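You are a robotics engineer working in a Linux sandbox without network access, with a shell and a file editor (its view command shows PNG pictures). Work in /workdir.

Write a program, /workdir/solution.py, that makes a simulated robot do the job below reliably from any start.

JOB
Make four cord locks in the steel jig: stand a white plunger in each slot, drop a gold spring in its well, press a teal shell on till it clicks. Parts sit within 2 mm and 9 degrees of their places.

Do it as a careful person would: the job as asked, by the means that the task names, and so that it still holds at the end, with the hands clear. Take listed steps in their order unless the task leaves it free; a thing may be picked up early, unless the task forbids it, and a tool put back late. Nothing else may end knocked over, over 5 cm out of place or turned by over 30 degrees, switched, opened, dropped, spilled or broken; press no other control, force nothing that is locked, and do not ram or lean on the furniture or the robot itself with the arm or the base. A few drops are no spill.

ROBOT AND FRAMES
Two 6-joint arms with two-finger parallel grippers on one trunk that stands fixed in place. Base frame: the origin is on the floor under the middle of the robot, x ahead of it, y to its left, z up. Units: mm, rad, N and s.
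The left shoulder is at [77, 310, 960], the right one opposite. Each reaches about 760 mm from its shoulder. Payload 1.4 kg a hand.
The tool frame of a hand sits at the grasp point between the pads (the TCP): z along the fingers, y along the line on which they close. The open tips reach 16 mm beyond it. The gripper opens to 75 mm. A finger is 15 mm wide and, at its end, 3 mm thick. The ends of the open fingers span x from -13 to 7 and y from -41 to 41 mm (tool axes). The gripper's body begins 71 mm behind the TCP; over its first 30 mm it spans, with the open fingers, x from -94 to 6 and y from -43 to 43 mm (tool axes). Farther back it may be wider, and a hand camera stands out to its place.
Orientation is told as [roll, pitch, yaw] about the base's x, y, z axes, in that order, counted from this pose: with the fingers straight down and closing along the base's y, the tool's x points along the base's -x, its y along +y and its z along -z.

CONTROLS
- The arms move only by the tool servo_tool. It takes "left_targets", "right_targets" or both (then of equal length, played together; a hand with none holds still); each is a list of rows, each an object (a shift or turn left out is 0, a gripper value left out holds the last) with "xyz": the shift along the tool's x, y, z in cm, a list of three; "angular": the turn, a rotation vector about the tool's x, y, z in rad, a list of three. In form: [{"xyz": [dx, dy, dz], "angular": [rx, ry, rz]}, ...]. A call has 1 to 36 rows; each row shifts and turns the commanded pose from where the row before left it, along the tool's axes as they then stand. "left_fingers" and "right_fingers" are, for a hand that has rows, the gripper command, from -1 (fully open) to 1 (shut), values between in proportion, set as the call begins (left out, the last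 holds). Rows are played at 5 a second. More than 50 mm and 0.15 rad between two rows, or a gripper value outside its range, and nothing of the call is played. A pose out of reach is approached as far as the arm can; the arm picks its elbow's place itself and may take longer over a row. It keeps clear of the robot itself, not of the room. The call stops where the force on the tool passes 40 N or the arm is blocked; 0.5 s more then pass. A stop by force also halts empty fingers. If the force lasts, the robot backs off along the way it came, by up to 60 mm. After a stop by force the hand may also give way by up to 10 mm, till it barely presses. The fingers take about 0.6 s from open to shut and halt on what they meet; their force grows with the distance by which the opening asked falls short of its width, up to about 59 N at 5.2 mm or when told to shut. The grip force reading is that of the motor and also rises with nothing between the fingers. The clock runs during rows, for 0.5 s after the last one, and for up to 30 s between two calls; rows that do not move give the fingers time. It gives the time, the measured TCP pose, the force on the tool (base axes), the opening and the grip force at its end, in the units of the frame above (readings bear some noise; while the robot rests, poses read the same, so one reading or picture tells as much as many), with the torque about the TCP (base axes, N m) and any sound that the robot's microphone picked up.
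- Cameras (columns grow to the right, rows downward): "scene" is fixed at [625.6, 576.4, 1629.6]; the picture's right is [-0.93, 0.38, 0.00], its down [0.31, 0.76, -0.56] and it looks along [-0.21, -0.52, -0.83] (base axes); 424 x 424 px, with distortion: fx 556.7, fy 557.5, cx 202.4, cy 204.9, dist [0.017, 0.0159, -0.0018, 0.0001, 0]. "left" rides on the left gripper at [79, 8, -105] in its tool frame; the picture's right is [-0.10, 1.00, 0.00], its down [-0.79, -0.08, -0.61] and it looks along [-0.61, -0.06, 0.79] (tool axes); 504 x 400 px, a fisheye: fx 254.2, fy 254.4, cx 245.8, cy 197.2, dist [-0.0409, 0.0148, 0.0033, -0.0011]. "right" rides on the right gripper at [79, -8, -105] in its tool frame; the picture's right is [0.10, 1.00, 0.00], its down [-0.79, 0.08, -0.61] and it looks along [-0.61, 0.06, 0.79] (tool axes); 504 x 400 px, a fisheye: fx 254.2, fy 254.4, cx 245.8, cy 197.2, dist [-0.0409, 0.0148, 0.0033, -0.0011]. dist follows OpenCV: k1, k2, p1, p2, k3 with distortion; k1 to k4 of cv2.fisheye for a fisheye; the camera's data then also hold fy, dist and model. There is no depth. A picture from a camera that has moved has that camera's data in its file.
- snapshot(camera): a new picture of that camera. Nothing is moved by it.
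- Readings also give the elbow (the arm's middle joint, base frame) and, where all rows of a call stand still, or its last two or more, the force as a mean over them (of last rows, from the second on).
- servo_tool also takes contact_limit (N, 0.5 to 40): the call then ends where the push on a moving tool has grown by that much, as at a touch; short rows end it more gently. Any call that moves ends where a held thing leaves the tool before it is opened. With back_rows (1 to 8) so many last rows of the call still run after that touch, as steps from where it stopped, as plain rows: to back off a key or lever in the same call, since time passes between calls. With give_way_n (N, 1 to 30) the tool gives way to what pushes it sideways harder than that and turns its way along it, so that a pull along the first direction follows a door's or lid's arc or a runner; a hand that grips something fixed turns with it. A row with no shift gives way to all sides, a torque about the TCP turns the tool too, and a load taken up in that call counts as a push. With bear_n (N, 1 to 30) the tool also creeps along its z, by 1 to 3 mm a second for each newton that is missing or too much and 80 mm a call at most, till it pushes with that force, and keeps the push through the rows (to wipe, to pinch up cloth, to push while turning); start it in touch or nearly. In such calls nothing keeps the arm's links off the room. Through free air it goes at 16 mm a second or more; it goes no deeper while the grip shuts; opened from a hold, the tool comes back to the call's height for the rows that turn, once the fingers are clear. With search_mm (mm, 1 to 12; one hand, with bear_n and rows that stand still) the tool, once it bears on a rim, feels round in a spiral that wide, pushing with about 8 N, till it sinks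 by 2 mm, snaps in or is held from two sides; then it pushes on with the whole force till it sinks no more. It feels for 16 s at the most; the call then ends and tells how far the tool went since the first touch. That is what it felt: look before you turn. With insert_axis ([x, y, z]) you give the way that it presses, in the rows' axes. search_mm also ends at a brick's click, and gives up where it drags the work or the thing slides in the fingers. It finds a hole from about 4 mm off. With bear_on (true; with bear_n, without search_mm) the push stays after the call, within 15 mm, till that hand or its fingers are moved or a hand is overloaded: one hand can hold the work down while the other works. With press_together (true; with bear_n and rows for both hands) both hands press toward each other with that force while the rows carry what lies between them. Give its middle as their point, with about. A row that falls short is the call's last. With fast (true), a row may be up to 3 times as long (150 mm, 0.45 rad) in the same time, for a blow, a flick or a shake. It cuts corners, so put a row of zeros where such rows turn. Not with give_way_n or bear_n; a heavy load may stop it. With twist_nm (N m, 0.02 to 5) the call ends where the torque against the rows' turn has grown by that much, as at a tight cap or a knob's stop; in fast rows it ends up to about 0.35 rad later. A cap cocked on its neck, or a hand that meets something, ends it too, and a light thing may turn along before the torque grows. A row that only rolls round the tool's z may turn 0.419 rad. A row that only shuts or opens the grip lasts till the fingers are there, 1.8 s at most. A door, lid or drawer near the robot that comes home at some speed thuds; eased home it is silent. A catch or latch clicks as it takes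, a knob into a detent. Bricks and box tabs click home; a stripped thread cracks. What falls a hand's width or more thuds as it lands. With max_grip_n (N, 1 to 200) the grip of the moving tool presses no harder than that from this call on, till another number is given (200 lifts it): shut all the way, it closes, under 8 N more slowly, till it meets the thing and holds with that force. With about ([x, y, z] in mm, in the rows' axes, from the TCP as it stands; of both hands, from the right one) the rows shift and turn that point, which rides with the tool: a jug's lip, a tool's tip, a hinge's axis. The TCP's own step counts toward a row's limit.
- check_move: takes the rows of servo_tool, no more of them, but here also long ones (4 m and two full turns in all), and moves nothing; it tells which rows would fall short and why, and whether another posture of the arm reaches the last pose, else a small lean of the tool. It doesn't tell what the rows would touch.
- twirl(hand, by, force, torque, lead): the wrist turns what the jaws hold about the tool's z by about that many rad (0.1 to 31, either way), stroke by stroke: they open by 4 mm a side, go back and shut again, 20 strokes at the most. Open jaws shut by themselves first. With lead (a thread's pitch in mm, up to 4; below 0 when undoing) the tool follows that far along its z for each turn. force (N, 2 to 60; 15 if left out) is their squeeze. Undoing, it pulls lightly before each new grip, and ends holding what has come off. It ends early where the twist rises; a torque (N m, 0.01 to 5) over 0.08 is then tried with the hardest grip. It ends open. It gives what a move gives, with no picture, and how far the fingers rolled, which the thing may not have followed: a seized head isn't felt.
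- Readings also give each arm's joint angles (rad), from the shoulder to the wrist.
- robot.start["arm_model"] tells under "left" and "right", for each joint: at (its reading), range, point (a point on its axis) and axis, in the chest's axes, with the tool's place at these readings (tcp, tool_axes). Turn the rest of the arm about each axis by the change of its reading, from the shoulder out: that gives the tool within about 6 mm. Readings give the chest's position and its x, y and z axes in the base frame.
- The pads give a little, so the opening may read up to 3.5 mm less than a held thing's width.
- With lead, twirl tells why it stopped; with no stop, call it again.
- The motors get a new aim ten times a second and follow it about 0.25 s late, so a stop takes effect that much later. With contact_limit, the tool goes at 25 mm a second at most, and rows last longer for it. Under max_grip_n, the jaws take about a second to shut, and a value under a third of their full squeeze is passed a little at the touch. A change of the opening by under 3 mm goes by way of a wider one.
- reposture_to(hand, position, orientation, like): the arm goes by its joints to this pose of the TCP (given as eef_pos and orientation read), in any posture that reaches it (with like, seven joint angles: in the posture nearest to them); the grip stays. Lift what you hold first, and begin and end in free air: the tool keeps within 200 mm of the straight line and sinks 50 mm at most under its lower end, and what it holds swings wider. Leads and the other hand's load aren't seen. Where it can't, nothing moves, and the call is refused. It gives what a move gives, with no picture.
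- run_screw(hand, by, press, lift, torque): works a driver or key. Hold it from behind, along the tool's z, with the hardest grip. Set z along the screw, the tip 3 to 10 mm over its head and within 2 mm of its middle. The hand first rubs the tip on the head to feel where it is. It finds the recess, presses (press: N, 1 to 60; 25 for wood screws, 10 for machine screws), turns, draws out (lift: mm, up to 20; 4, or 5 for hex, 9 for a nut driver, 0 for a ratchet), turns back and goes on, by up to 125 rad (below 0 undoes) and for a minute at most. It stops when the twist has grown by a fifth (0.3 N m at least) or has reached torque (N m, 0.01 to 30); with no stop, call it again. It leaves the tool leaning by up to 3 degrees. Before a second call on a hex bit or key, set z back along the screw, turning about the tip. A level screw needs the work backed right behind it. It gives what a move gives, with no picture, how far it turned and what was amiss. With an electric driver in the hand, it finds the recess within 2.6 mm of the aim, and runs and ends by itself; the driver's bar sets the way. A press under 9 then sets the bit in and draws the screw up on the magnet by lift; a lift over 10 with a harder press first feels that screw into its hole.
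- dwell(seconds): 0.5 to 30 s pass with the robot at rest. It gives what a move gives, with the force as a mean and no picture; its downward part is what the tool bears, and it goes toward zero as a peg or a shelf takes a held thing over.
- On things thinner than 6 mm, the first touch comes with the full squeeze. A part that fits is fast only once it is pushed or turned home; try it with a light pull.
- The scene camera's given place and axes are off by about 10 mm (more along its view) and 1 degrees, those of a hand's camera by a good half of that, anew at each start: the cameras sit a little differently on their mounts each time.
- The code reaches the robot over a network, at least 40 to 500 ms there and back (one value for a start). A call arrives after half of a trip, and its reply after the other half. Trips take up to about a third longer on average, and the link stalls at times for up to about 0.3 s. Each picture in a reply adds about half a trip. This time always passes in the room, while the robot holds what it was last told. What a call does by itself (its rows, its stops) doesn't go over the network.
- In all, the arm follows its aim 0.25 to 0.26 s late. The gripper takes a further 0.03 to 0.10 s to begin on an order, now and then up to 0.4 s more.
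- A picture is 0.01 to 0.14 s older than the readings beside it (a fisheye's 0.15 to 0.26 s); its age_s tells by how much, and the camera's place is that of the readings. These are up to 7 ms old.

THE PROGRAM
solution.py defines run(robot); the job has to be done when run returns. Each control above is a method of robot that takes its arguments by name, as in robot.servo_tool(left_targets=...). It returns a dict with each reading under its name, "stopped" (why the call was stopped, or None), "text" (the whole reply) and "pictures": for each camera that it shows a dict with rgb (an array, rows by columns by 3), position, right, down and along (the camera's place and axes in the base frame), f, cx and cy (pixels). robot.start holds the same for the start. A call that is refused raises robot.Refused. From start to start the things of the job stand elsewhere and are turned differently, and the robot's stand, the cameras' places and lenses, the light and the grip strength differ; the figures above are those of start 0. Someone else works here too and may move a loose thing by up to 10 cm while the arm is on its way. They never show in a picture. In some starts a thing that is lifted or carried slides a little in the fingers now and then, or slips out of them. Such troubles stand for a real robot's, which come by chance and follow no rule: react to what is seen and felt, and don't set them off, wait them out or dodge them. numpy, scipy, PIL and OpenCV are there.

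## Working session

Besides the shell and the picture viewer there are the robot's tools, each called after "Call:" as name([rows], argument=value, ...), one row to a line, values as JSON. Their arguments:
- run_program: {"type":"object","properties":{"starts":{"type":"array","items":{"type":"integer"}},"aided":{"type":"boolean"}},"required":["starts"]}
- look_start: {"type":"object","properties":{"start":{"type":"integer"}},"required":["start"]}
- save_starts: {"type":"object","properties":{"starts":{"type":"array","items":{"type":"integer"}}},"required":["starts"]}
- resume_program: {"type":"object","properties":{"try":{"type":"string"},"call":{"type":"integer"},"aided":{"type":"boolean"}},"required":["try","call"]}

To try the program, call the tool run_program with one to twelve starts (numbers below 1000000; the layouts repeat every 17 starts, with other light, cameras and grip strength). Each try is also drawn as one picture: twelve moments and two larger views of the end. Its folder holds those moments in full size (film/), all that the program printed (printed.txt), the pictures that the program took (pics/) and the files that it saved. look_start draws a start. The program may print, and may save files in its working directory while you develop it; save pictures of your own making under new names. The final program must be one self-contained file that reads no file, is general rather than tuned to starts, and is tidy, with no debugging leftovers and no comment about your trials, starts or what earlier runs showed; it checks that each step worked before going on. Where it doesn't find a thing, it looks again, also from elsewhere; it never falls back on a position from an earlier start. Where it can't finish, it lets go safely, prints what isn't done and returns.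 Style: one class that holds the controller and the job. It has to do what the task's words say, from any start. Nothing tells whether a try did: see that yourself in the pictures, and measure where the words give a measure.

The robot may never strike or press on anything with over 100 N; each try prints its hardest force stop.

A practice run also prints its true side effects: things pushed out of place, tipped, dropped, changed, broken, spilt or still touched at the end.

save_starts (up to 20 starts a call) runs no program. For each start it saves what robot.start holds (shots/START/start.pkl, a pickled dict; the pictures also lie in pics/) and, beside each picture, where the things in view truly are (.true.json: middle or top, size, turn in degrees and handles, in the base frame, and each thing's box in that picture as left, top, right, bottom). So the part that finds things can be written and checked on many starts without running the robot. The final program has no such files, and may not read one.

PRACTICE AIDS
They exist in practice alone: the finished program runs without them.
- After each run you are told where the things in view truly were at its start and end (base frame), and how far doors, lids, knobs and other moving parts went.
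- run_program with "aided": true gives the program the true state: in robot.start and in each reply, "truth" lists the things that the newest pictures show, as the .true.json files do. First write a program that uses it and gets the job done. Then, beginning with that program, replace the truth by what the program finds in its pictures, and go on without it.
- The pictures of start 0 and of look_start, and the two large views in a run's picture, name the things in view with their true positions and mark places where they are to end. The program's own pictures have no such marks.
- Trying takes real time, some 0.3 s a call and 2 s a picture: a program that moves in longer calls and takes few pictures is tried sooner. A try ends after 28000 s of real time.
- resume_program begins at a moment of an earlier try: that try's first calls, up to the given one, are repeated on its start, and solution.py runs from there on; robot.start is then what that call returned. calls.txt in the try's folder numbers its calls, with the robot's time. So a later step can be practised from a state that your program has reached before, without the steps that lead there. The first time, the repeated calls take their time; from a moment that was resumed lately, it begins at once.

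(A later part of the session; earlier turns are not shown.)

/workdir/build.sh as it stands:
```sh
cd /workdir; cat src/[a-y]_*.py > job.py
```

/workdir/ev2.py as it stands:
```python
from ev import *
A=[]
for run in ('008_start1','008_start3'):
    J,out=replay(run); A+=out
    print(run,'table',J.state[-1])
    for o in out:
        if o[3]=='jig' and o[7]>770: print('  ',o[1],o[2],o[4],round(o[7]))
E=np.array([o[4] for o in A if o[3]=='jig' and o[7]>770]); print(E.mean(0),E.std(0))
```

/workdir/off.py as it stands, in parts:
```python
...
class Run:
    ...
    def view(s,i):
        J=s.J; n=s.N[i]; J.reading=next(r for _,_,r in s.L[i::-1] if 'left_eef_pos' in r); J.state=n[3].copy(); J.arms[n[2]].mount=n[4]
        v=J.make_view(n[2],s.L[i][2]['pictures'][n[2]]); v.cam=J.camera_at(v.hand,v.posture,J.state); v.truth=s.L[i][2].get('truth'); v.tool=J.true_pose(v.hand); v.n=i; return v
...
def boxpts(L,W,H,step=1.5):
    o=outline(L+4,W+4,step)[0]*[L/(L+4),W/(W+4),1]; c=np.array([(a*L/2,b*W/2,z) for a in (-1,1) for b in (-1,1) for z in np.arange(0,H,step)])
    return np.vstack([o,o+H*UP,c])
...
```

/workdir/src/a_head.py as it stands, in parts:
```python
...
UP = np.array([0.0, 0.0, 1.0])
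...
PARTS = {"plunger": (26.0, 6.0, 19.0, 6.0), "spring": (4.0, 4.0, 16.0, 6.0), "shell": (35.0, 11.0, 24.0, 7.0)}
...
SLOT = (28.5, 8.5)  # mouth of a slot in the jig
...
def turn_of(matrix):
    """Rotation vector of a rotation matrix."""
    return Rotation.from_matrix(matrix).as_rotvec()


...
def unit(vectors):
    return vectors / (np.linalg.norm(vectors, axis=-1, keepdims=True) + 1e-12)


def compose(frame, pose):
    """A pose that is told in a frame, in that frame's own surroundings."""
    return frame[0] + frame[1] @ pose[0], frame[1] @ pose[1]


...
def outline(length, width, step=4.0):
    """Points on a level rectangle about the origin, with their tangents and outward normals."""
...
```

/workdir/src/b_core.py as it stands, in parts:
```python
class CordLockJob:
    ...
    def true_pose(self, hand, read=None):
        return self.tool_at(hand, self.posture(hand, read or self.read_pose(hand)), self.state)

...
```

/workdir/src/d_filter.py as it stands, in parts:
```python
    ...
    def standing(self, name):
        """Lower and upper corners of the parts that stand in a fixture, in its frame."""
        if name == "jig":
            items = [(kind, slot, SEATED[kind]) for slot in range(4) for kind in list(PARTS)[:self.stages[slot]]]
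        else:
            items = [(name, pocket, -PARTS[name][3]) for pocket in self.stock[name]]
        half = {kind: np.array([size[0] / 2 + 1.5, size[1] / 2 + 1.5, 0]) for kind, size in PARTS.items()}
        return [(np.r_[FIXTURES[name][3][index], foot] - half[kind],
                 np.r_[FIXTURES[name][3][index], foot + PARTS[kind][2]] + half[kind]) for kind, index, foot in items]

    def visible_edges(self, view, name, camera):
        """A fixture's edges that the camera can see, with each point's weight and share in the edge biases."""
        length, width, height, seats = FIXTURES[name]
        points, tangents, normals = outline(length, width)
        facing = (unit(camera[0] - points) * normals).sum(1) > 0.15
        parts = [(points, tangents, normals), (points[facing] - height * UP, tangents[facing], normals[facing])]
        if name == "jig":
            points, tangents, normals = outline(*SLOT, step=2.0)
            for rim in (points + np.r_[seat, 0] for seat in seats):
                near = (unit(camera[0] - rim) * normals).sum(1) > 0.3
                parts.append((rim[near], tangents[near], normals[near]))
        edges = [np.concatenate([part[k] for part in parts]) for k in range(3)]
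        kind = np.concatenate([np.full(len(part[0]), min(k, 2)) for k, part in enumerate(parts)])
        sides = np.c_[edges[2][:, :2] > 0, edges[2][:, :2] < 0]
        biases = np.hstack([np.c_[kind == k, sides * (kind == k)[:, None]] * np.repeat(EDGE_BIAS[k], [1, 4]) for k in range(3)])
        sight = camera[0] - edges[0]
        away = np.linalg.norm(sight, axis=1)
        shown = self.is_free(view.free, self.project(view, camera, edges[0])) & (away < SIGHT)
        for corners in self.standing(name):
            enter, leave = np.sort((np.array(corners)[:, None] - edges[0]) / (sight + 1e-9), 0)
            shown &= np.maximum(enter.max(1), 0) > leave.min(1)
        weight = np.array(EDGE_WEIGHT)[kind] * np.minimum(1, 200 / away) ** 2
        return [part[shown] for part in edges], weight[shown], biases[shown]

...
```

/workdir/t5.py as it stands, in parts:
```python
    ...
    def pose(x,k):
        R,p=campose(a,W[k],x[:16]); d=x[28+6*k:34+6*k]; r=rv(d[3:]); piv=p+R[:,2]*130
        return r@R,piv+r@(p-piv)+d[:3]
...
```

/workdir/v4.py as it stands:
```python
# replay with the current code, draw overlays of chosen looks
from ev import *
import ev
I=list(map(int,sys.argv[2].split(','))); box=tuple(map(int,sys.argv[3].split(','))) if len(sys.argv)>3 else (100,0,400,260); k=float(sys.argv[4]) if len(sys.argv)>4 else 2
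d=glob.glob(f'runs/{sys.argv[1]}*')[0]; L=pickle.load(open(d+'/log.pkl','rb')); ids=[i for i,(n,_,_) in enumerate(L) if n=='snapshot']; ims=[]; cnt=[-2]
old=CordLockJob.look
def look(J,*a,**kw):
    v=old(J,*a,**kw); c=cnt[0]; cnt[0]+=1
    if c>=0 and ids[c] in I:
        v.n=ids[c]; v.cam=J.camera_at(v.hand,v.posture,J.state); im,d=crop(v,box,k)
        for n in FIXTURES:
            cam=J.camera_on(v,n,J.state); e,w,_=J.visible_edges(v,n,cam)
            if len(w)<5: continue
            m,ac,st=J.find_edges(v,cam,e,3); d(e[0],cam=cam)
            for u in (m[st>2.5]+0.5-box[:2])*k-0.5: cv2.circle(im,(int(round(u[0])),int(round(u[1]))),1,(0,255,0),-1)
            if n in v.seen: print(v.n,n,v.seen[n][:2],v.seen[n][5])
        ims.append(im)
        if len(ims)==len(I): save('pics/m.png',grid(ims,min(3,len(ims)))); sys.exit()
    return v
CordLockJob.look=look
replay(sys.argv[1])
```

View /workdir/pics/m.png

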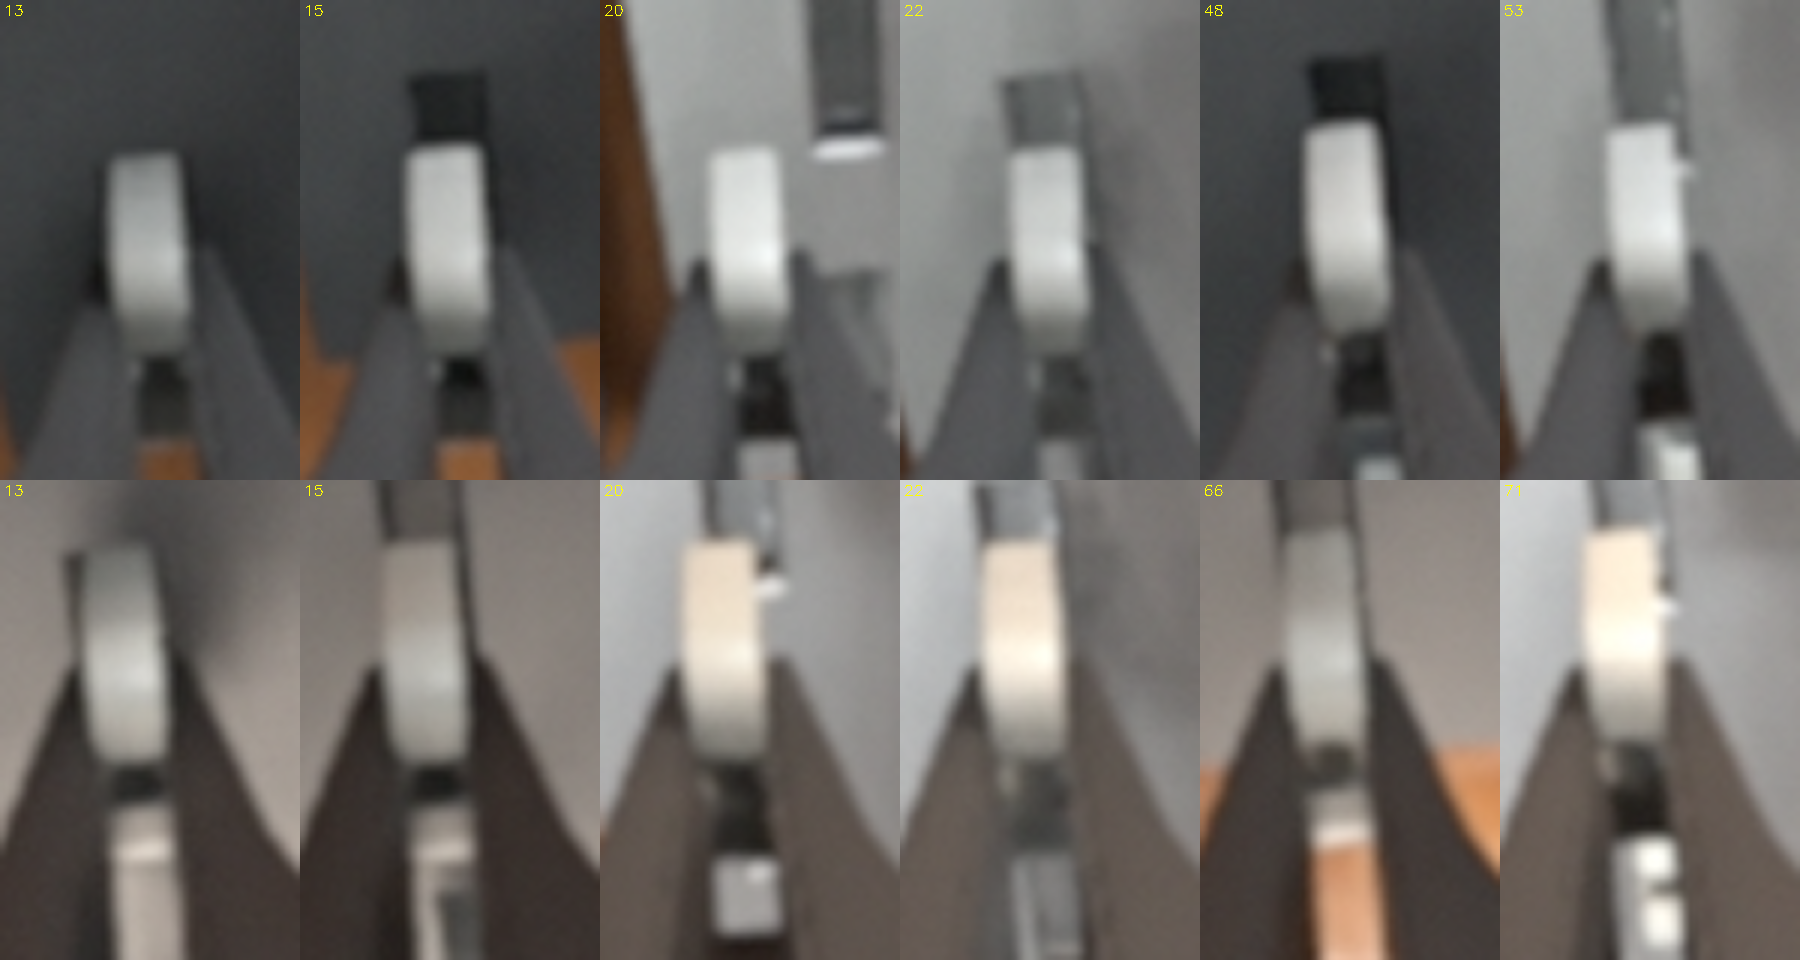

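```bash
cd /workdir && python3 v4.py 008_start1 20,22,55 130,0,310,240 3.6
```

```text
20 jig (np.float64(0.9535257288717176), np.float64(1.5592115000598021)) [ 0.45  0.    0.01 -0.16  0.32  0.    0.    0.    0.    0.   -0.18 -0.14  0.    0.    0.  ]
20 spring (np.float64(0.8748263355948696), np.float64(3.166087294981654)) [-0.45 -0.18 -0.   -0.13  0.14 -0.06 -0.01  0.    0.   -0.05  0.    0.    0.    0.    0.  ]
20 shell (np.float64(0.9185613411240788), np.float64(1.5111833011805271)) [ 0.77  0.26  0.    0.    0.02 -0.18 -0.18  0.    0.    0.    0.    0.    0.    0.    0.  ]
22 jig (np.float64(0.9782608695652175), np.float64(1.0000816238523724)) [ 0.64  0.    0.04  0.    0.2   0.    0.    0.    0.    0.   -0.1  -0.08  0.    0.    0.  ]
22 spring (np.float64(0.8697576459779965), np.float64(1.1807022879307454)) [-0.52 -0.06 -0.11 -0.09  0.06 -0.18 -0.04  0.    0.   -0.15  0.    0.    0.    0.    0.  ]
22 shell (np.float64(0.9889351913340066), np.float64(0.6877887414724724)) [ 0.53  0.12  0.    0.    0.07 -0.11 -0.11  0.    0.    0.    0.    0.    0.    0.    0.  ]
55 jig (np.float64(0.892361111111111), np.float64(1.706287431524058)) [ 0.8  -0.01  0.04  0.    0.27 -0.09 -0.09  0.    0.    0.   -0.13 -0.1   0.    0.    0.  ]
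55 spring (np.float64(0.9562500000000002), np.float64(0.8186554659452779)) [-0.38 -0.13 -0.18  0.    0.17 -0.16 -0.04  0.    0.   -0.12  0.    0.    0.    0.    0.  ]
```

View /workdir/pics/m.png

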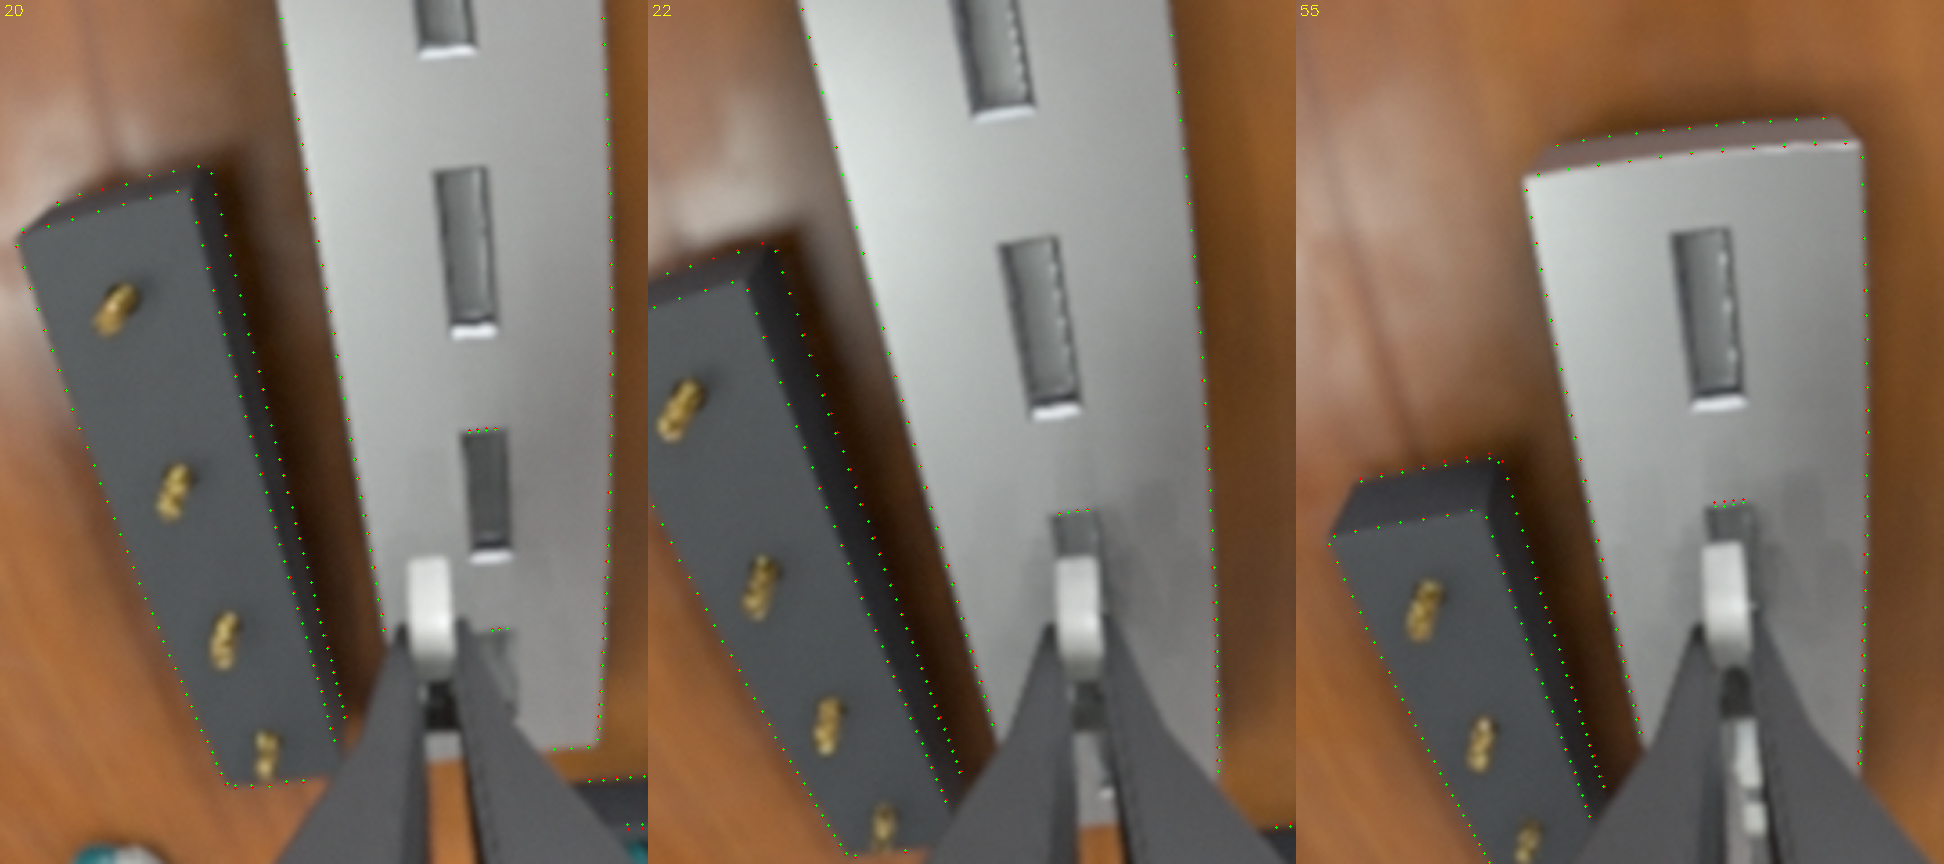

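```bash
cd /workdir && python3 - <<'E'
s=open('v4.py').read()
s=s.replace("        ims.append(im)","        a=J.arms[v.hand]\n        if a.held: p=compose(J.true_pose(v.hand),a.held.pose); d(p[0]+boxpts(*PARTS[a.held.name][:3],2)@p[1].T,(0,0,255)); print(v.n,a.held.pose[0],np.degrees(turn_of(a.held.pose[1])))\n        ims.append(im)")
open('v4.py','w').write(s)
E
python3 v4.py 008_start1 13,15,22,46,48,55 200,130,330,230 5
```

```text
13 jig (np.float64(0.8993843326721795), np.float64(0.8344689458191583)) [ 0.14 -0.11  0.14  0.    0.02 -0.04  0.   -0.04  0.    0.   -0.53 -0.07 -0.35  0.    0.  ]
13 plunger (np.float64(0.902555910543131), np.float64(1.1660939939716932)) [-0.61  0.13 -0.38  0.48 -0.46  0.    0.    0.    0.    0.    0.    0.    0.    0.    0.  ]
15 jig (np.float64(0.8719005249699617), np.float64(0.9537159750159553)) [ 0.3  -0.07  0.09  0.    0.09 -0.02 -0.   -0.02  0.    0.   -0.47 -0.   -0.37  0.    0.  ]
15 plunger (np.float64(0.9084084084084085), np.float64(1.447553981905435)) [-0.24  0.36 -0.55  0.63 -0.52  0.    0.    0.    0.    0.    0.    0.    0.    0.    0.  ]
15 [ 3.76 -0.13 24.9 ] [-179.07    0.98   14.75]
22 jig (np.float64(0.9782608695652175), np.float64(1.0000816238523724)) [ 0.64  0.    0.04  0.    0.2   0.    0.    0.    0.    0.   -0.1  -0.08  0.    0.    0.  ]
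22 spring (np.float64(0.8697576459779965), np.float64(1.1807022879307454)) [-0.52 -0.06 -0.11 -0.09  0.06 -0.18 -0.04  0.    0.   -0.15  0.    0.    0.    0.    0.  ]
22 shell (np.float64(0.9889351913340066), np.float64(0.6877887414724724)) [ 0.53  0.12  0.    0.    0.07 -0.11 -0.11  0.    0.    0.    0.    0.    0.    0.    0.  ]
22 [ 3.76 -0.13 24.9 ] [-179.07    0.98   14.75]
46 plunger (np.float64(0.974038823890662), np.float64(0.9204157409665628)) [-0.63 -0.01 -0.09 -0.05 -0.09 -0.2  -0.2   0.    0.    0.    0.    0.    0.    0.    0.  ]
48 plunger (np.float64(0.994340828734886), np.float64(0.8018779308706766)) [-0.1  -0.04  0.05 -0.14  0.09 -0.3  -0.3   0.    0.    0.    0.    0.    0.    0.    0.  ]
48 [ 3.93 -0.13 27.21] [-179.05   -0.07   14.99]
55 jig (np.float64(0.892361111111111), np.float64(1.706287431524058)) [ 0.8  -0.01  0.04  0.    0.27 -0.09 -0.09  0.    0.    0.   -0.13 -0.1   0.    0.    0.  ]
55 spring (np.float64(0.9562500000000002), np.float64(0.8186554659452779)) [-0.38 -0.13 -0.18  0.    0.17 -0.16 -0.04  0.    0.   -0.12  0.    0.    0.    0.    0.  ]
55 [ 3.93 -0.13 27.21] [-179.05   -0.07   14.99]
```

View /workdir/pics/m.png

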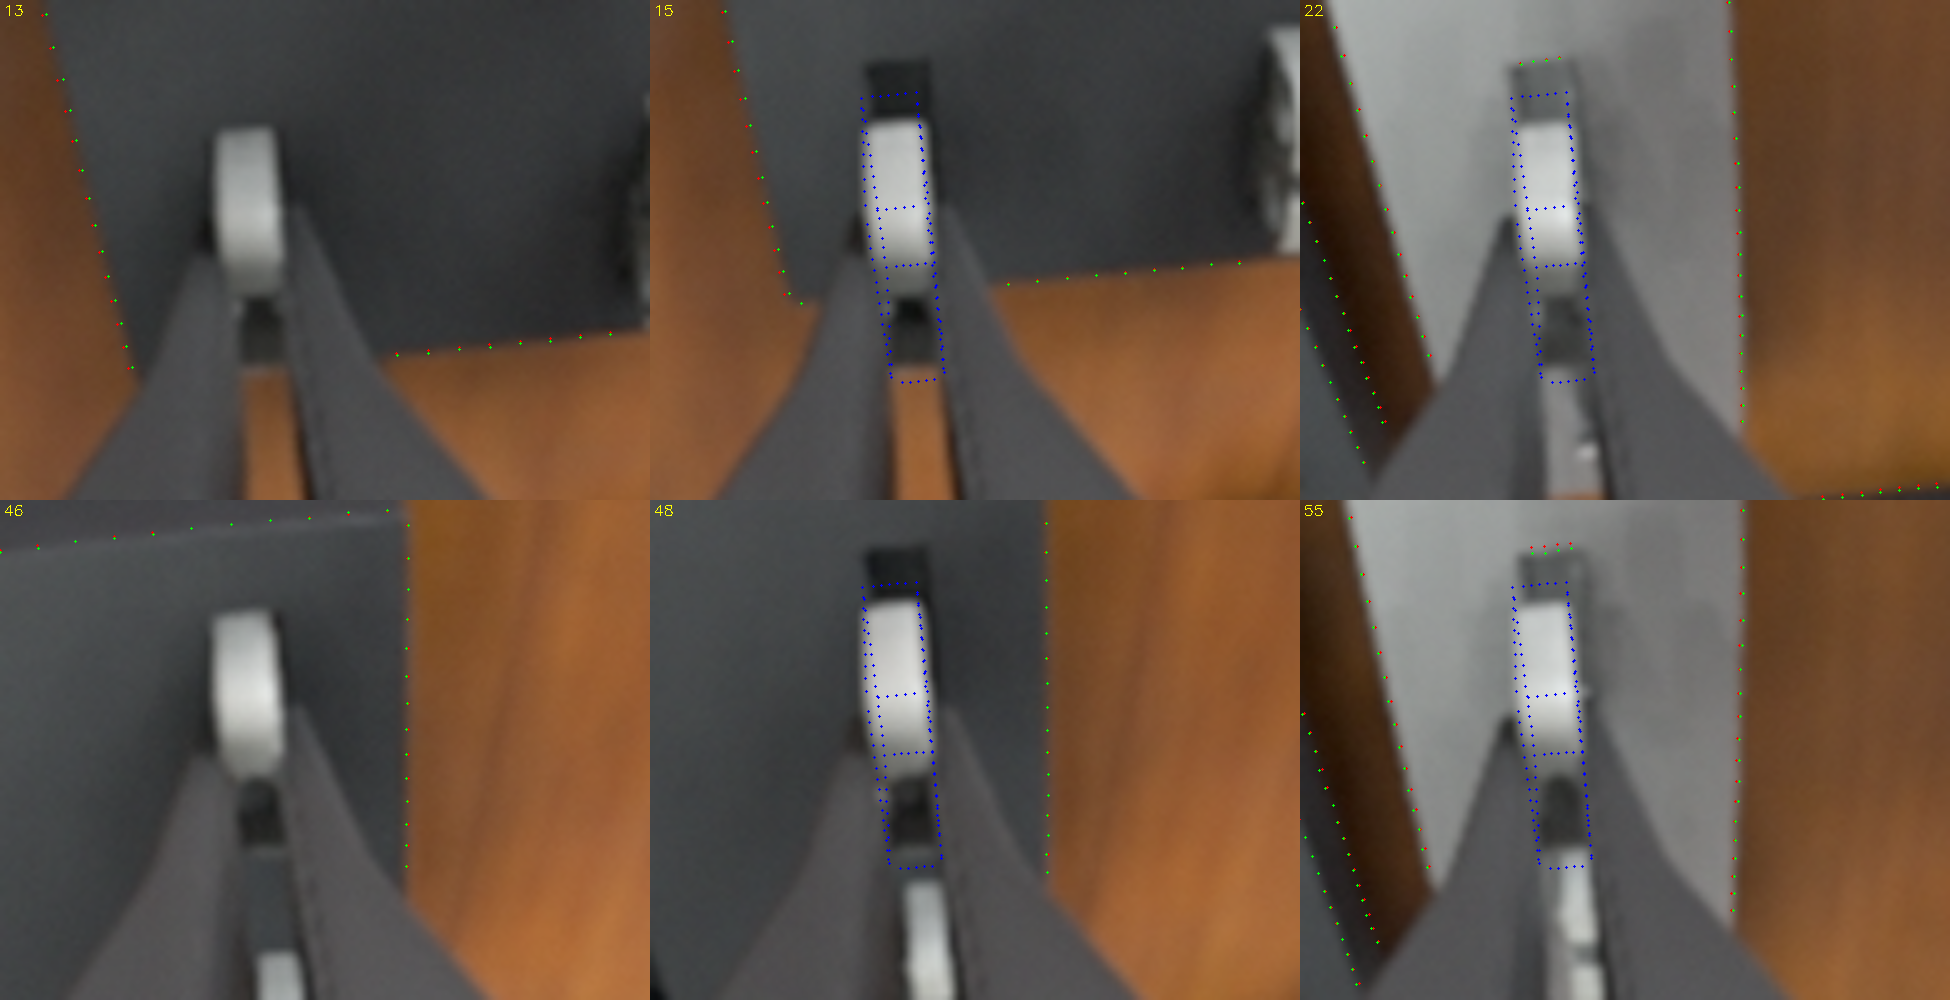

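```bash
cd /workdir && python3 - <<'E'
p='src/d_filter.py'; s=open(p).read()
old=s[s.index("        facing = (unit(camera[0] - points) * normals).sum(1) > 0.15"):s.index('        if name == "jig":\n            points, tangents, normals = outline(*SLOT')]
s=s.replace(old,'''        face = view.focal[0] * height * ((camera[0] - points) * normals).sum(1) / ((camera[0] - points) ** 2).sum(1)
        top, foot = (face < 0.3) | (face > 5), face >= 0.3
        parts = [(points[top], tangents[top], normals[top]), (points[foot] - height * UP, tangents[foot], normals[foot])]
''')
open(p,'w').write(s)
E
sh build.sh; python3 ev2.py | grep -v spring | awk 'NR%1==0' | tail -65
```

```text
008_start1 table 739.3304640274173
   20 plunger [-0.31  0.04 -1.01] 791
   22 plunger [-1.2   0.15 -0.43] 777
   24 plunger [-1.2   0.09 -0.64] 773
   29 plunger [-1.25 -0.11 -0.82] 773
   53 plunger [ 0.18  0.49 -0.23] 792
   55 plunger [-0.13  0.35 -0.85] 776
   57 plunger [ 0.   -1.09  0.02] 773
   59 plunger [-0.57 -1.03 -1.23] 773
   187 shell [-0.78 -0.5  -0.72] 807
   208 shell [ 0.28 -0.42 -2.14] 777
   210 shell [ 0.33 -0.33 -2.25] 776
   233 shell [ 0.62  0.13 -0.24] 810
   235 shell [ 0.7  -0.36 -1.22] 795
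   249 shell [ 1.92 -1.04  0.27] 792
   251 shell [ 1.48 -0.42 -0.8 ] 788
   253 shell [ 0.86 -0.14 -0.7 ] 783
   255 shell [ 0.5   0.35 -0.55] 780
   257 shell [ 0.7   0.21 -1.14] 779
   259 shell [ 1.17 -0.05 -1.11] 778
   261 shell [ 1.61 -0.28 -0.94] 777
   263 shell [ 0.85 -0.26 -0.87] 776
008_start3 table 736.3386962652426
   20 plunger [ 1.74  0.1  -3.4 ] 793
   22 plunger [ 0.28 -1.12 -2.03] 775
   31 plunger [ 0.81 -1.27 -2.57] 774
   71 plunger [ 0.59  0.41 -0.19] 791
   73 plunger [-0.42  0.03 -0.49] 775
   77 plunger [-0.5   0.27  0.33] 772
   84 plunger [ 0.02  0.34 -0.24] 773
   214 shell [-0.07 -0.07 -1.55] 811
   216 shell [-0.52  0.35 -0.51] 796
   219 shell [-0.38  0.27 -0.75] 792
   226 shell [-0.87 -0.25  0.18] 792
   228 shell [-0.87 -0.22 -0.33] 789
   230 shell [-0.62  0.68 -0.62] 784
   232 shell [-0.59  0.49 -0.63] 779
   234 shell [ 0.08  0.08 -0.12] 776
   236 shell [-1.05  0.12 -0.59] 773
   238 shell [-0.7   0.22 -0.9 ] 772
   240 shell [-0.37  0.18 -1.48] 772
   274 shell [-0.03  0.8  -0.42] 809
   276 shell [ 0.62  0.41 -1.26] 796
   279 shell [ 0.11  0.73 -1.  ] 792
   280 shell [ 0.11  0.73 -0.99] 792
   282 shell [ 0.76  1.18 -0.22] 787
   284 shell [ 0.22  0.53 -0.86] 781
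   286 shell [ 0.23  1.23 -1.13] 777
   288 shell [ 0.27  1.06 -0.52] 773
   290 shell [ 0.86  1.27 -0.75] 772
   292 shell [ 0.92  1.26 -1.37] 772
   294 shell [ 1.05  1.33 -1.98] 771
[-0.04  0.09 -0.91] [0.67 0.54 0.61]
```

```bash
cd /workdir && python3 ev.py 008_start1 | cut -c1-220 | sed -n '51,70p'; python3 v4.py 008_start1 182,187,189,195,200,208 100,0,400,280 2.2
```

```text
160 r {'shell': (0.99, 2.3)}  [ 0.01 -0.15 -0.03] 
162 r {'shell': (0.99, 1.3)}  [ 0.22 -0.24 -0.05] 
171 r {'shell': (1.0, 1.6)}  [-0.05  0.14  0.14] 
180 r {'shell': (1.0, 1.5)}  [-0.14 -0.11 -0.09] shell shell err [ 0.48 -1.41  0.  ]
182 r {'shell': (1.0, 1.6)}  [-0.08 -0.53 -0.44] shell shell err [ 0.13 -0.95 -0.25]
187 r {'jig': (0.85, 2.1), 'spring': (0.06, 2.2), 'plunger': (0.95, 1.4)} {'spring'} [-0.07 -0.06 -0.  ] shell jig err [-0.78 -0.5  -0.72]
189 r {'spring': (0.87, 2.0), 'jig': (0.25, 2.8)} {'jig'} [0.2  0.19 0.04] 
195 r {'spring': (0.89, 1.4), 'jig': (0.21, 2.8)} {'jig'} [ 0.46  0.23 -0.  ] 
196 r {'spring': (0.38, 1.2), 'jig': (0.05, 3.1)} {'spring', 'jig'} [ 0.42  0.21 -0.  ] 
198 r {'spring': (0.96, 1.0), 'jig': (0.14, 2.7)} {'jig'} [0.11 0.13 0.08] 
200 r {'spring': (0.99, 1.2), 'jig': (0.07, 2.7)} {'jig'} [ 0.3   0.1  -0.08] 
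202 r {'spring': (0.99, 0.8), 'jig': (0.14, 2.7)} {'jig'} [0.16 0.18 0.03] 
204 r {'spring': (0.99, 1.0), 'jig': (0.07, 2.4)} {'jig'} [0.33 0.3  0.02] 
206 r {'spring': (0.99, 2.0), 'jig': (0.07, 2.6)} {'jig'} [-0.04  0.44  0.33] 
208 r {'spring': (0.99, 1.3), 'jig': (0.9, 2.6)}  [0.01 0.36 0.01] shell jig err [ 0.28 -0.42 -2.14]
210 r {'spring': (0.87, 1.3), 'jig': (0.94, 1.4)}  [0.13 0.41 0.35] shell jig err [ 0.33 -0.33 -2.25]
214 r {'spring': (0.13, 1.3), 'jig': (0.04, 1.5)} {'spring', 'jig'} [0.1  0.31 0.26] 
218 r {'shell': (0.96, 1.5), 'spring': (0.94, 0.8), 'jig': (0.92, 0.5)}  [ 0.22 -0.34 -0.51] 
220 r {'shell': (0.91, 0.9), 'spring': (0.94, 0.7), 'jig': (0.82, 0.5)}  [ 0.13 -0.22 -0.3 ] 
223 r {'shell': (0.95, 1.1), 'spring': (0.97, 0.6), 'jig': (0.89, 0.6)}  [ 0.36 -0.51 -0.44] 
182 shell (np.float64(0.9979964844070762), np.float64(1.6215351257121835)) [ 0.17 -0.    0.12 -0.2   0.14 -0.04  0.    0.   -0.04  0.    0.    0.    0.    0.    0.  ]
182 [ 3.42 -0.11 29.11] [  -2.02 -171.39    2.02]
187 jig (np.float64(0.8505267995336921), np.float64(2.1367668927094305)) [ 0.43 -0.03  0.07  0.    0.12 -0.07  0.    0.   -0.07  0.    0.    0.    0.    0.    0.  ]
187 plunger (np.float64(0.9481966992204006), np.float64(1.384563812305733)) [ 1.16  0.    0.26  0.17  0.   -0.12  0.    0.   -0.12  0.    0.    0.    0.    0.    0.  ]
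187 spring (np.float64(0.06059904883079914), np.float64(2.153305706078373)) [-0.4  -0.01  0.18  0.   -0.33 -0.38  0.    0.    0.1  -0.48  0.    0.    0.    0.    0.  ]
187 [ 3.42 -0.11 29.11] [  -2.02 -171.39    2.02]
189 jig (np.float64(0.24999999999999997), np.float64(2.7735695749615763)) [-0.3   0.   -0.54  0.    0.43  0.    0.    0.    0.    0.    0.    0.    0.    0.    0.  ]
189 spring (np.float64(0.8670669329148358), np.float64(1.9551059470219663)) [ 0.21 -0.28  0.21  0.    0.15 -0.23  0.    0.   -0.01 -0.22  0.    0.    0.    0.    0.  ]
189 [ 3.42 -0.11 29.11] [  -2.02 -171.39    2.02]
195 jig (np.float64(0.2142857142857143), np.float64(2.780831457110173)) [-0.06  0.   -0.55  0.    0.53 -0.01  0.    0.   -0.01  0.    0.    0.    0.    0.    0.  ]
195 spring (np.float64(0.8907085642493421), np.float64(1.4080849031524085)) [ 0.28 -0.09  0.22  0.   -0.03 -0.23  0.    0.    0.01 -0.24  0.    0.    0.    0.    0.  ]
195 [ 3.42 -0.11 29.11] [  -2.02 -171.39    2.02]
200 jig (np.float64(0.07142857142857142), np.float64(2.7020142740730635)) [-0.03  0.   -0.48  0.    0.47 -0.01  0.    0.   -0.01  0.    0.    0.    0.    0.    0.  ]
200 spring (np.float64(0.9914752513127756), np.float64(1.1755548258728328)) [ 0.39  0.1   0.09  0.   -0.04 -0.12  0.    0.    0.08 -0.2   0.    0.    0.    0.    0.  ]
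200 [ 3.42 -0.11 29.11] [  -2.02 -171.39    2.02]
208 jig (np.float64(0.9007281219013779), np.float64(2.645130247732326)) [-0.63  0.03 -0.35 -0.25  0.33 -0.03  0.    0.   -0.03  0.    0.    0.    0.    0.    0.  ]
208 spring (np.float64(0.9911573847837728), np.float64(1.252836861323753)) [ 0.18 -0.24  0.25  0.    0.06 -0.18  0.    0.    0.03 -0.21  0.    0.    0.    0.    0.  ]
208 [ 3.42 -0.11 29.11] [  -2.02 -171.39    2.02]
```

View /workdir/pics/m.png

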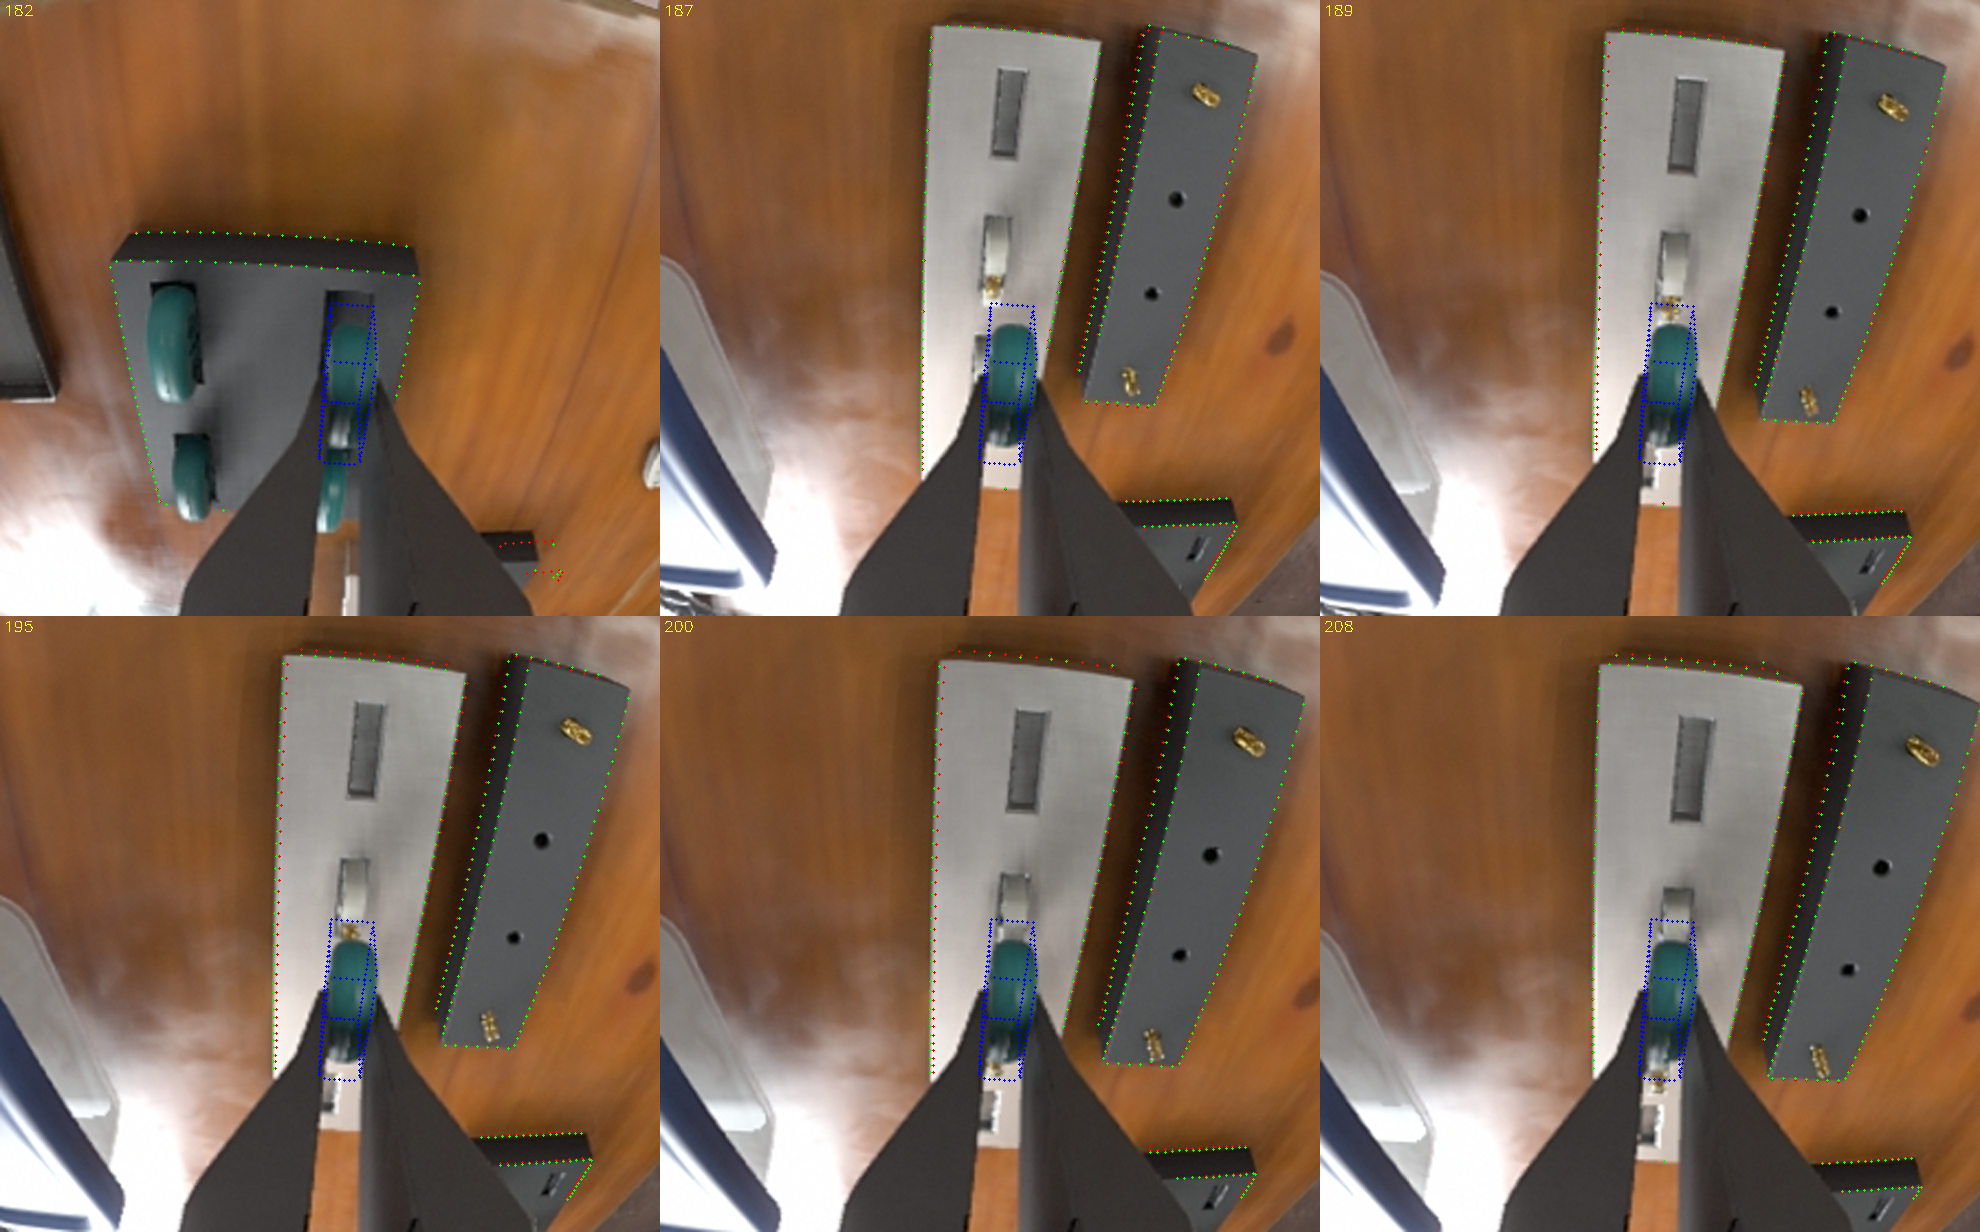

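```bash
cd /workdir && python3 - <<'E'
p='src/d_filter.py'; s=open(p).read()
s=s.replace('''        top, foot = (face < 0.3) | (face > 5), face >= 0.3
''','''        thin = (face > 0.3) & (face < 5) & (name != "jig")
        top, foot = ~thin, thin | (face >= 5)
''')
open(p,'w').write(s)
E
sh build.sh; python3 ev2.py | tail -1;  python3 ev.py 008_start1 | cut -c1-220 | sed -n '55,62p'; sed -n 1,60p runs/008_start3/printed.txt | cut -c1-200; cat runs/008_start3/calls.txt | head -20
```

```text
[ 0.03  0.03 -0.95] [0.66 0.59 0.73]
182 r {'shell': (1.0, 1.5)}  [-0.26 -0.56 -0.48] shell shell err [ 0.13 -0.97 -0.33]
187 r {'jig': (0.97, 1.5), 'spring': (0.95, 1.9), 'plunger': (0.95, 0.8)}  [ 0.37 -0.08 -0.48] shell jig err [ 0.7  -0.54 -1.96]
189 r {'jig': (1.0, 0.7), 'spring': (0.99, 1.4)}  [ 0.26  0.14 -0.52] shell jig err [ 0.82 -0.66 -1.4 ]
195 r {'jig': (1.0, 1.3), 'spring': (0.99, 1.4)}  [ 0.58  0.11 -0.6 ] shell jig err [ 1.43 -1.54 -1.16]
196 r {'jig': (0.94, 2.6), 'spring': (0.99, 1.4)}  [ 0.18 -0.32 -0.78] shell jig err [ 0.81 -0.95 -1.57]
198 r {'spring': (0.99, 1.3), 'jig': (1.0, 0.9)}  [ 0.25 -0.22 -0.45] shell jig err [ 0.08 -0.09 -2.  ]
200 r {'spring': (0.99, 1.3), 'jig': (1.0, 1.4)}  [ 0.51 -0.31 -0.51] shell jig err [ 0.28 -0.39 -0.98]
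202 r {'spring': (0.99, 1.0), 'jig': (0.96, 1.2)}  [ 0.4  -0.31 -0.31] shell jig err [ 0.42 -0.46 -1.28]
True
  look 0 l {'jig': (0.94, 0.1), 'plunger': (1.0, 0.4), 'spring': (0.98, 0.1), 'shell': (0.64, 0.3)} ['jig', 'plunger', 'spring'] [-0.  0. -0.] tcp [306.38 132.71 962.69]
True
  look 0 r {'jig': (1.0, 1.2), 'spring': (1.0, 1.1), 'shell': (0.97, 0.9)} ['jig', 'shell', 'spring'] [-0.03  0.04  0.01] tcp [ 308.46 -110.94  987.32]
{'plunger', 'jig', 'spring', 'shell'}
PLAN plunger 1 1 (np.float64(0.10165007900282802), 'left', 0.17, np.float64(1.1918869473642622), np.float64(4.688837886953982))
    1 r t 5.4 [259.4, -463.6, 977.7] F [2.8, -1.2, 0.5] op 75.0 0.0  
    2 l t 8.3 [254.7, 232.1, 865.0] F [1.3, 0.7, 0.1] op 16.7 0.0  
  look 3 l {'jig': (0.89, 1.2), 'plunger': (0.92, 1.0)} ['jig', 'plunger'] [0.02 0.19 0.03] tcp [267.77 231.88 869.51]
    4 l t 9.9 [255.0, 231.0, 790.7] F [0.3, 0.2, 1.7] op 16.7 0.1  
  look 5 l {'plunger': (0.93, 2.1)} ['plunger'] [-0.26 -0.3   0.26] tcp [264.   231.83 790.99]
  servo err [ 2.63  0.75 -4.45]
    6 l t 11.1 [258.0, 231.6, 787.9] F [-2.2, 0.7, 1.2] op 16.7 0.0  
    7 l t 12.6 [258.8, 231.3, 777.6] F [-0.7, -1.6, 0.3] op 16.7 0.1  
  look 8 l {'plunger': (0.93, 1.0)} ['plunger'] [-0.31 -0.27  0.07] tcp [268.24 231.85 777.29]
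  servo err [-0.74  0.35 -3.44]
    9 l t 13.7 [258.5, 231.4, 773.6] F [-0.3, -0.7, 1.3] op 16.7 0.1  
    10 l t 14.6 [258.8, 231.9, 773.7] F [0.5, -1.0, 0.0] op 16.7 0.1  
    11 l t 15.5 [258.3, 231.6, 773.7] F [2.0, -0.7, -0.1] op 16.7 0.1  
    12 l t 17.1 [257.2, 231.8, 773.6] F [2.3, -0.9, -1.1] op 5.2 57.8  
  look 13 l {'plunger': (0.95, 0.8)} ['plunger'] [-0.3  -0.04  0.01] tcp [266.9  232.43 773.21]
HOLD plunger [ 3.52 -1.01 26.03] [  -0.62 -169.95    0.18] [([262.0, 231.0, 762.0], -111.0, 2, [753.0, 772.0])]
    14 l t 19.1 [257.8, 231.5, 789.3] F [-0.6, -0.3, -1.5] op 5.2 57.9  
  look 15 l {'plunger': (1.0, 0.3)} ['plunger'] [-0.19  0.01 -0.03] tcp [267.71 232.13 789.07]
[([262.0, 230.0, 778.0], -111.0, 2, [769.0, 788.0])]
    16 l t 20.5 [256.9, 231.4, 822.6] F [0.2, -0.6, -2.0] op 5.2 57.6  
    17 l t 21.6 [254.6, 231.1, 866.2] F [0.0, 0.6, -2.2] op 5.2 58.0  
    18 l t 27.3 [365.6, 21.7, 874.4] F [-0.7, -0.6, 0.3] op 5.2 57.7  
    19 l t 28.6 [366.0, 19.9, 806.7] F [-0.3, 0.4, 1.0] op 5.2 57.7  
  look 20 l {'jig': (0.97, 2.1), 'spring': (0.98, 2.3)} ['jig', 'spring'] [-0.38  0.02  0.25] tcp [366.89  15.05 804.29]
    21 l t 30.1 [369.6, 21.6, 788.4] F [0.2, 0.6, 0.8] op 5.2 57.7  
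  look 22 l {'jig': (0.95, 3.3)} ['jig'] [-1.16 -0.23  0.35] tcp [368.28  15.26 786.07]
  servo err [ 1.09  0.52 -1.27]
    23 l t 31.2 [369.6, 22.4, 786.7] F [-1.2, 0.5, 0.1] op 5.2 58.1  
    24 l t 32.1 [370.8, 21.2, 787.1] F [-3.2, 1.9, 0.7] op 5.2 57.5  
    25 l t 33.0 [370.0, 22.8, 786.5] F [0.6, -1.1, -0.1] op 5.2 57.9  
    26 l t 33.9 [369.8, 22.4, 786.5] F [-1.4, 1.1, 0.0] op 5.2 57.9  
    27 l t 34.8 [371.4, 21.2, 787.6] F [-0.9, 2.0, 0.6] op 5.2 58.2  
    28 l t 35.7 [371.1, 22.6, 787.2] F [1.1, -0.8, -0.9] op 5.2 57.8  
    29 l t 36.5 [370.3, 22.5, 786.8] F [1.0, 0.1, -0.3] op 5.2 57.8  
    30 l t 37.4 [371.8, 21.1, 788.2] F [-1.8, 1.9, 0.5] op 5.2 57.7  
  look 31 l {'jig': (0.96, 1.3)} ['jig'] [-0.7  -0.19  0.26] tcp [371.09  14.97 785.71]
  servo err [-1.82  1.01 -0.88]
    32 l t 38.6 [369.3, 22.5, 786.7] F [1.7, -2.2, -0.8] op 5.2 57.8  
    33 l t 39.5 [369.1, 22.3, 786.6] F [-1.2, 0.2, -1.0] op 5.2 58.0  
    34 l t 40.4 [370.9, 21.4, 787.8] F [-1.1, 0.9, -0.4] op 5.2 57.7  
    35 l t 41.2 [369.6, 23.6, 786.5] F [2.7, -2.3, -0.4] op 5.2 57.6  
    36 l t 42.1 [370.9, 21.7, 787.9] F [-1.9, -0.5, -0.4] op 5.2 58.1  
    37 l t 43.0 [368.9, 23.1, 786.2] F [2.0, -1.0, 0.2] op 5.2 57.9  
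    38 l t 43.9 [369.9, 22.4, 787.1] F [-0.5, 0.4, -1.1] op 5.2 58.0  
  look 39 l {'jig': (0.96, 0.9)} ['jig'] [-0.58 -0.07  0.03] tcp [369.38  16.46 784.25]
HOVER foot [0.07 0.46 1.93] cmd-read [ 0.44 -1.81  2.09] [([366.0, 19.0, 775.0], 90.0, 1, [766.0, 785.0])]
    40 l t 46.1 [370.3, 21.9, 780.7] F [-1.0, 1.5, 5.0] op 5.2 58.1  
  look 41 l {'jig': (0.98, 1.3)} ['jig'] [-0.49 -0.05  0.38] tcp [369.7   16.09 778.33]
 foot [ 0.5   0.02 -3.92] cmd-read [ 0.04 -1.31 -3.51] [([366.0, 18.0, 770.0], 90.0, 1, [760.0, 779.0])]
    42 l t 47.5 [370.3, 21.4, 781.1] F [-0.8, 1.5, 0.7] op 5.2 57.6  
    43 l t 48.9 [370.2, 21.7, 780.4] F [0.2, -0.5, -0.7] op 14.3 0.1  
    44 l t 50.8 [370.8, 20.3, 798.3] F [0.9, -1.7, -1.3] op 14.3 0.0  
  look 45 l {'jig': (0.95, 1.1)} ['jig'] [-0.32 -0.16 -0.12] tcp [370.58  14.13 795.2 ]
DONE foot [ 1.23 -1.87 13.03] cmd-read [-0.46  0.29  1.89] [([365.0, 17.0, 765.0], 90.0, 0, [755.0, 774.0])]
1 5.4 s servo_tool
2 8.3 s servo_tool
3 8.4 s snapshot
4 9.9 s servo_tool
5 10.1 s snapshot
6 11.1 s servo_tool
7 12.6 s servo_tool
8 12.7 s snapshot
9 13.7 s servo_tool
10 14.6 s servo_tool
11 15.5 s servo_tool
12 17.1 s servo_tool
13 17.3 s snapshot
14 19.1 s servo_tool
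15 19.3 s snapshot
16 20.5 s servo_tool
17 21.6 s servo_tool
18 27.3 s servo_tool
19 28.6 s servo_tool
20 28.8 s snapshot
```

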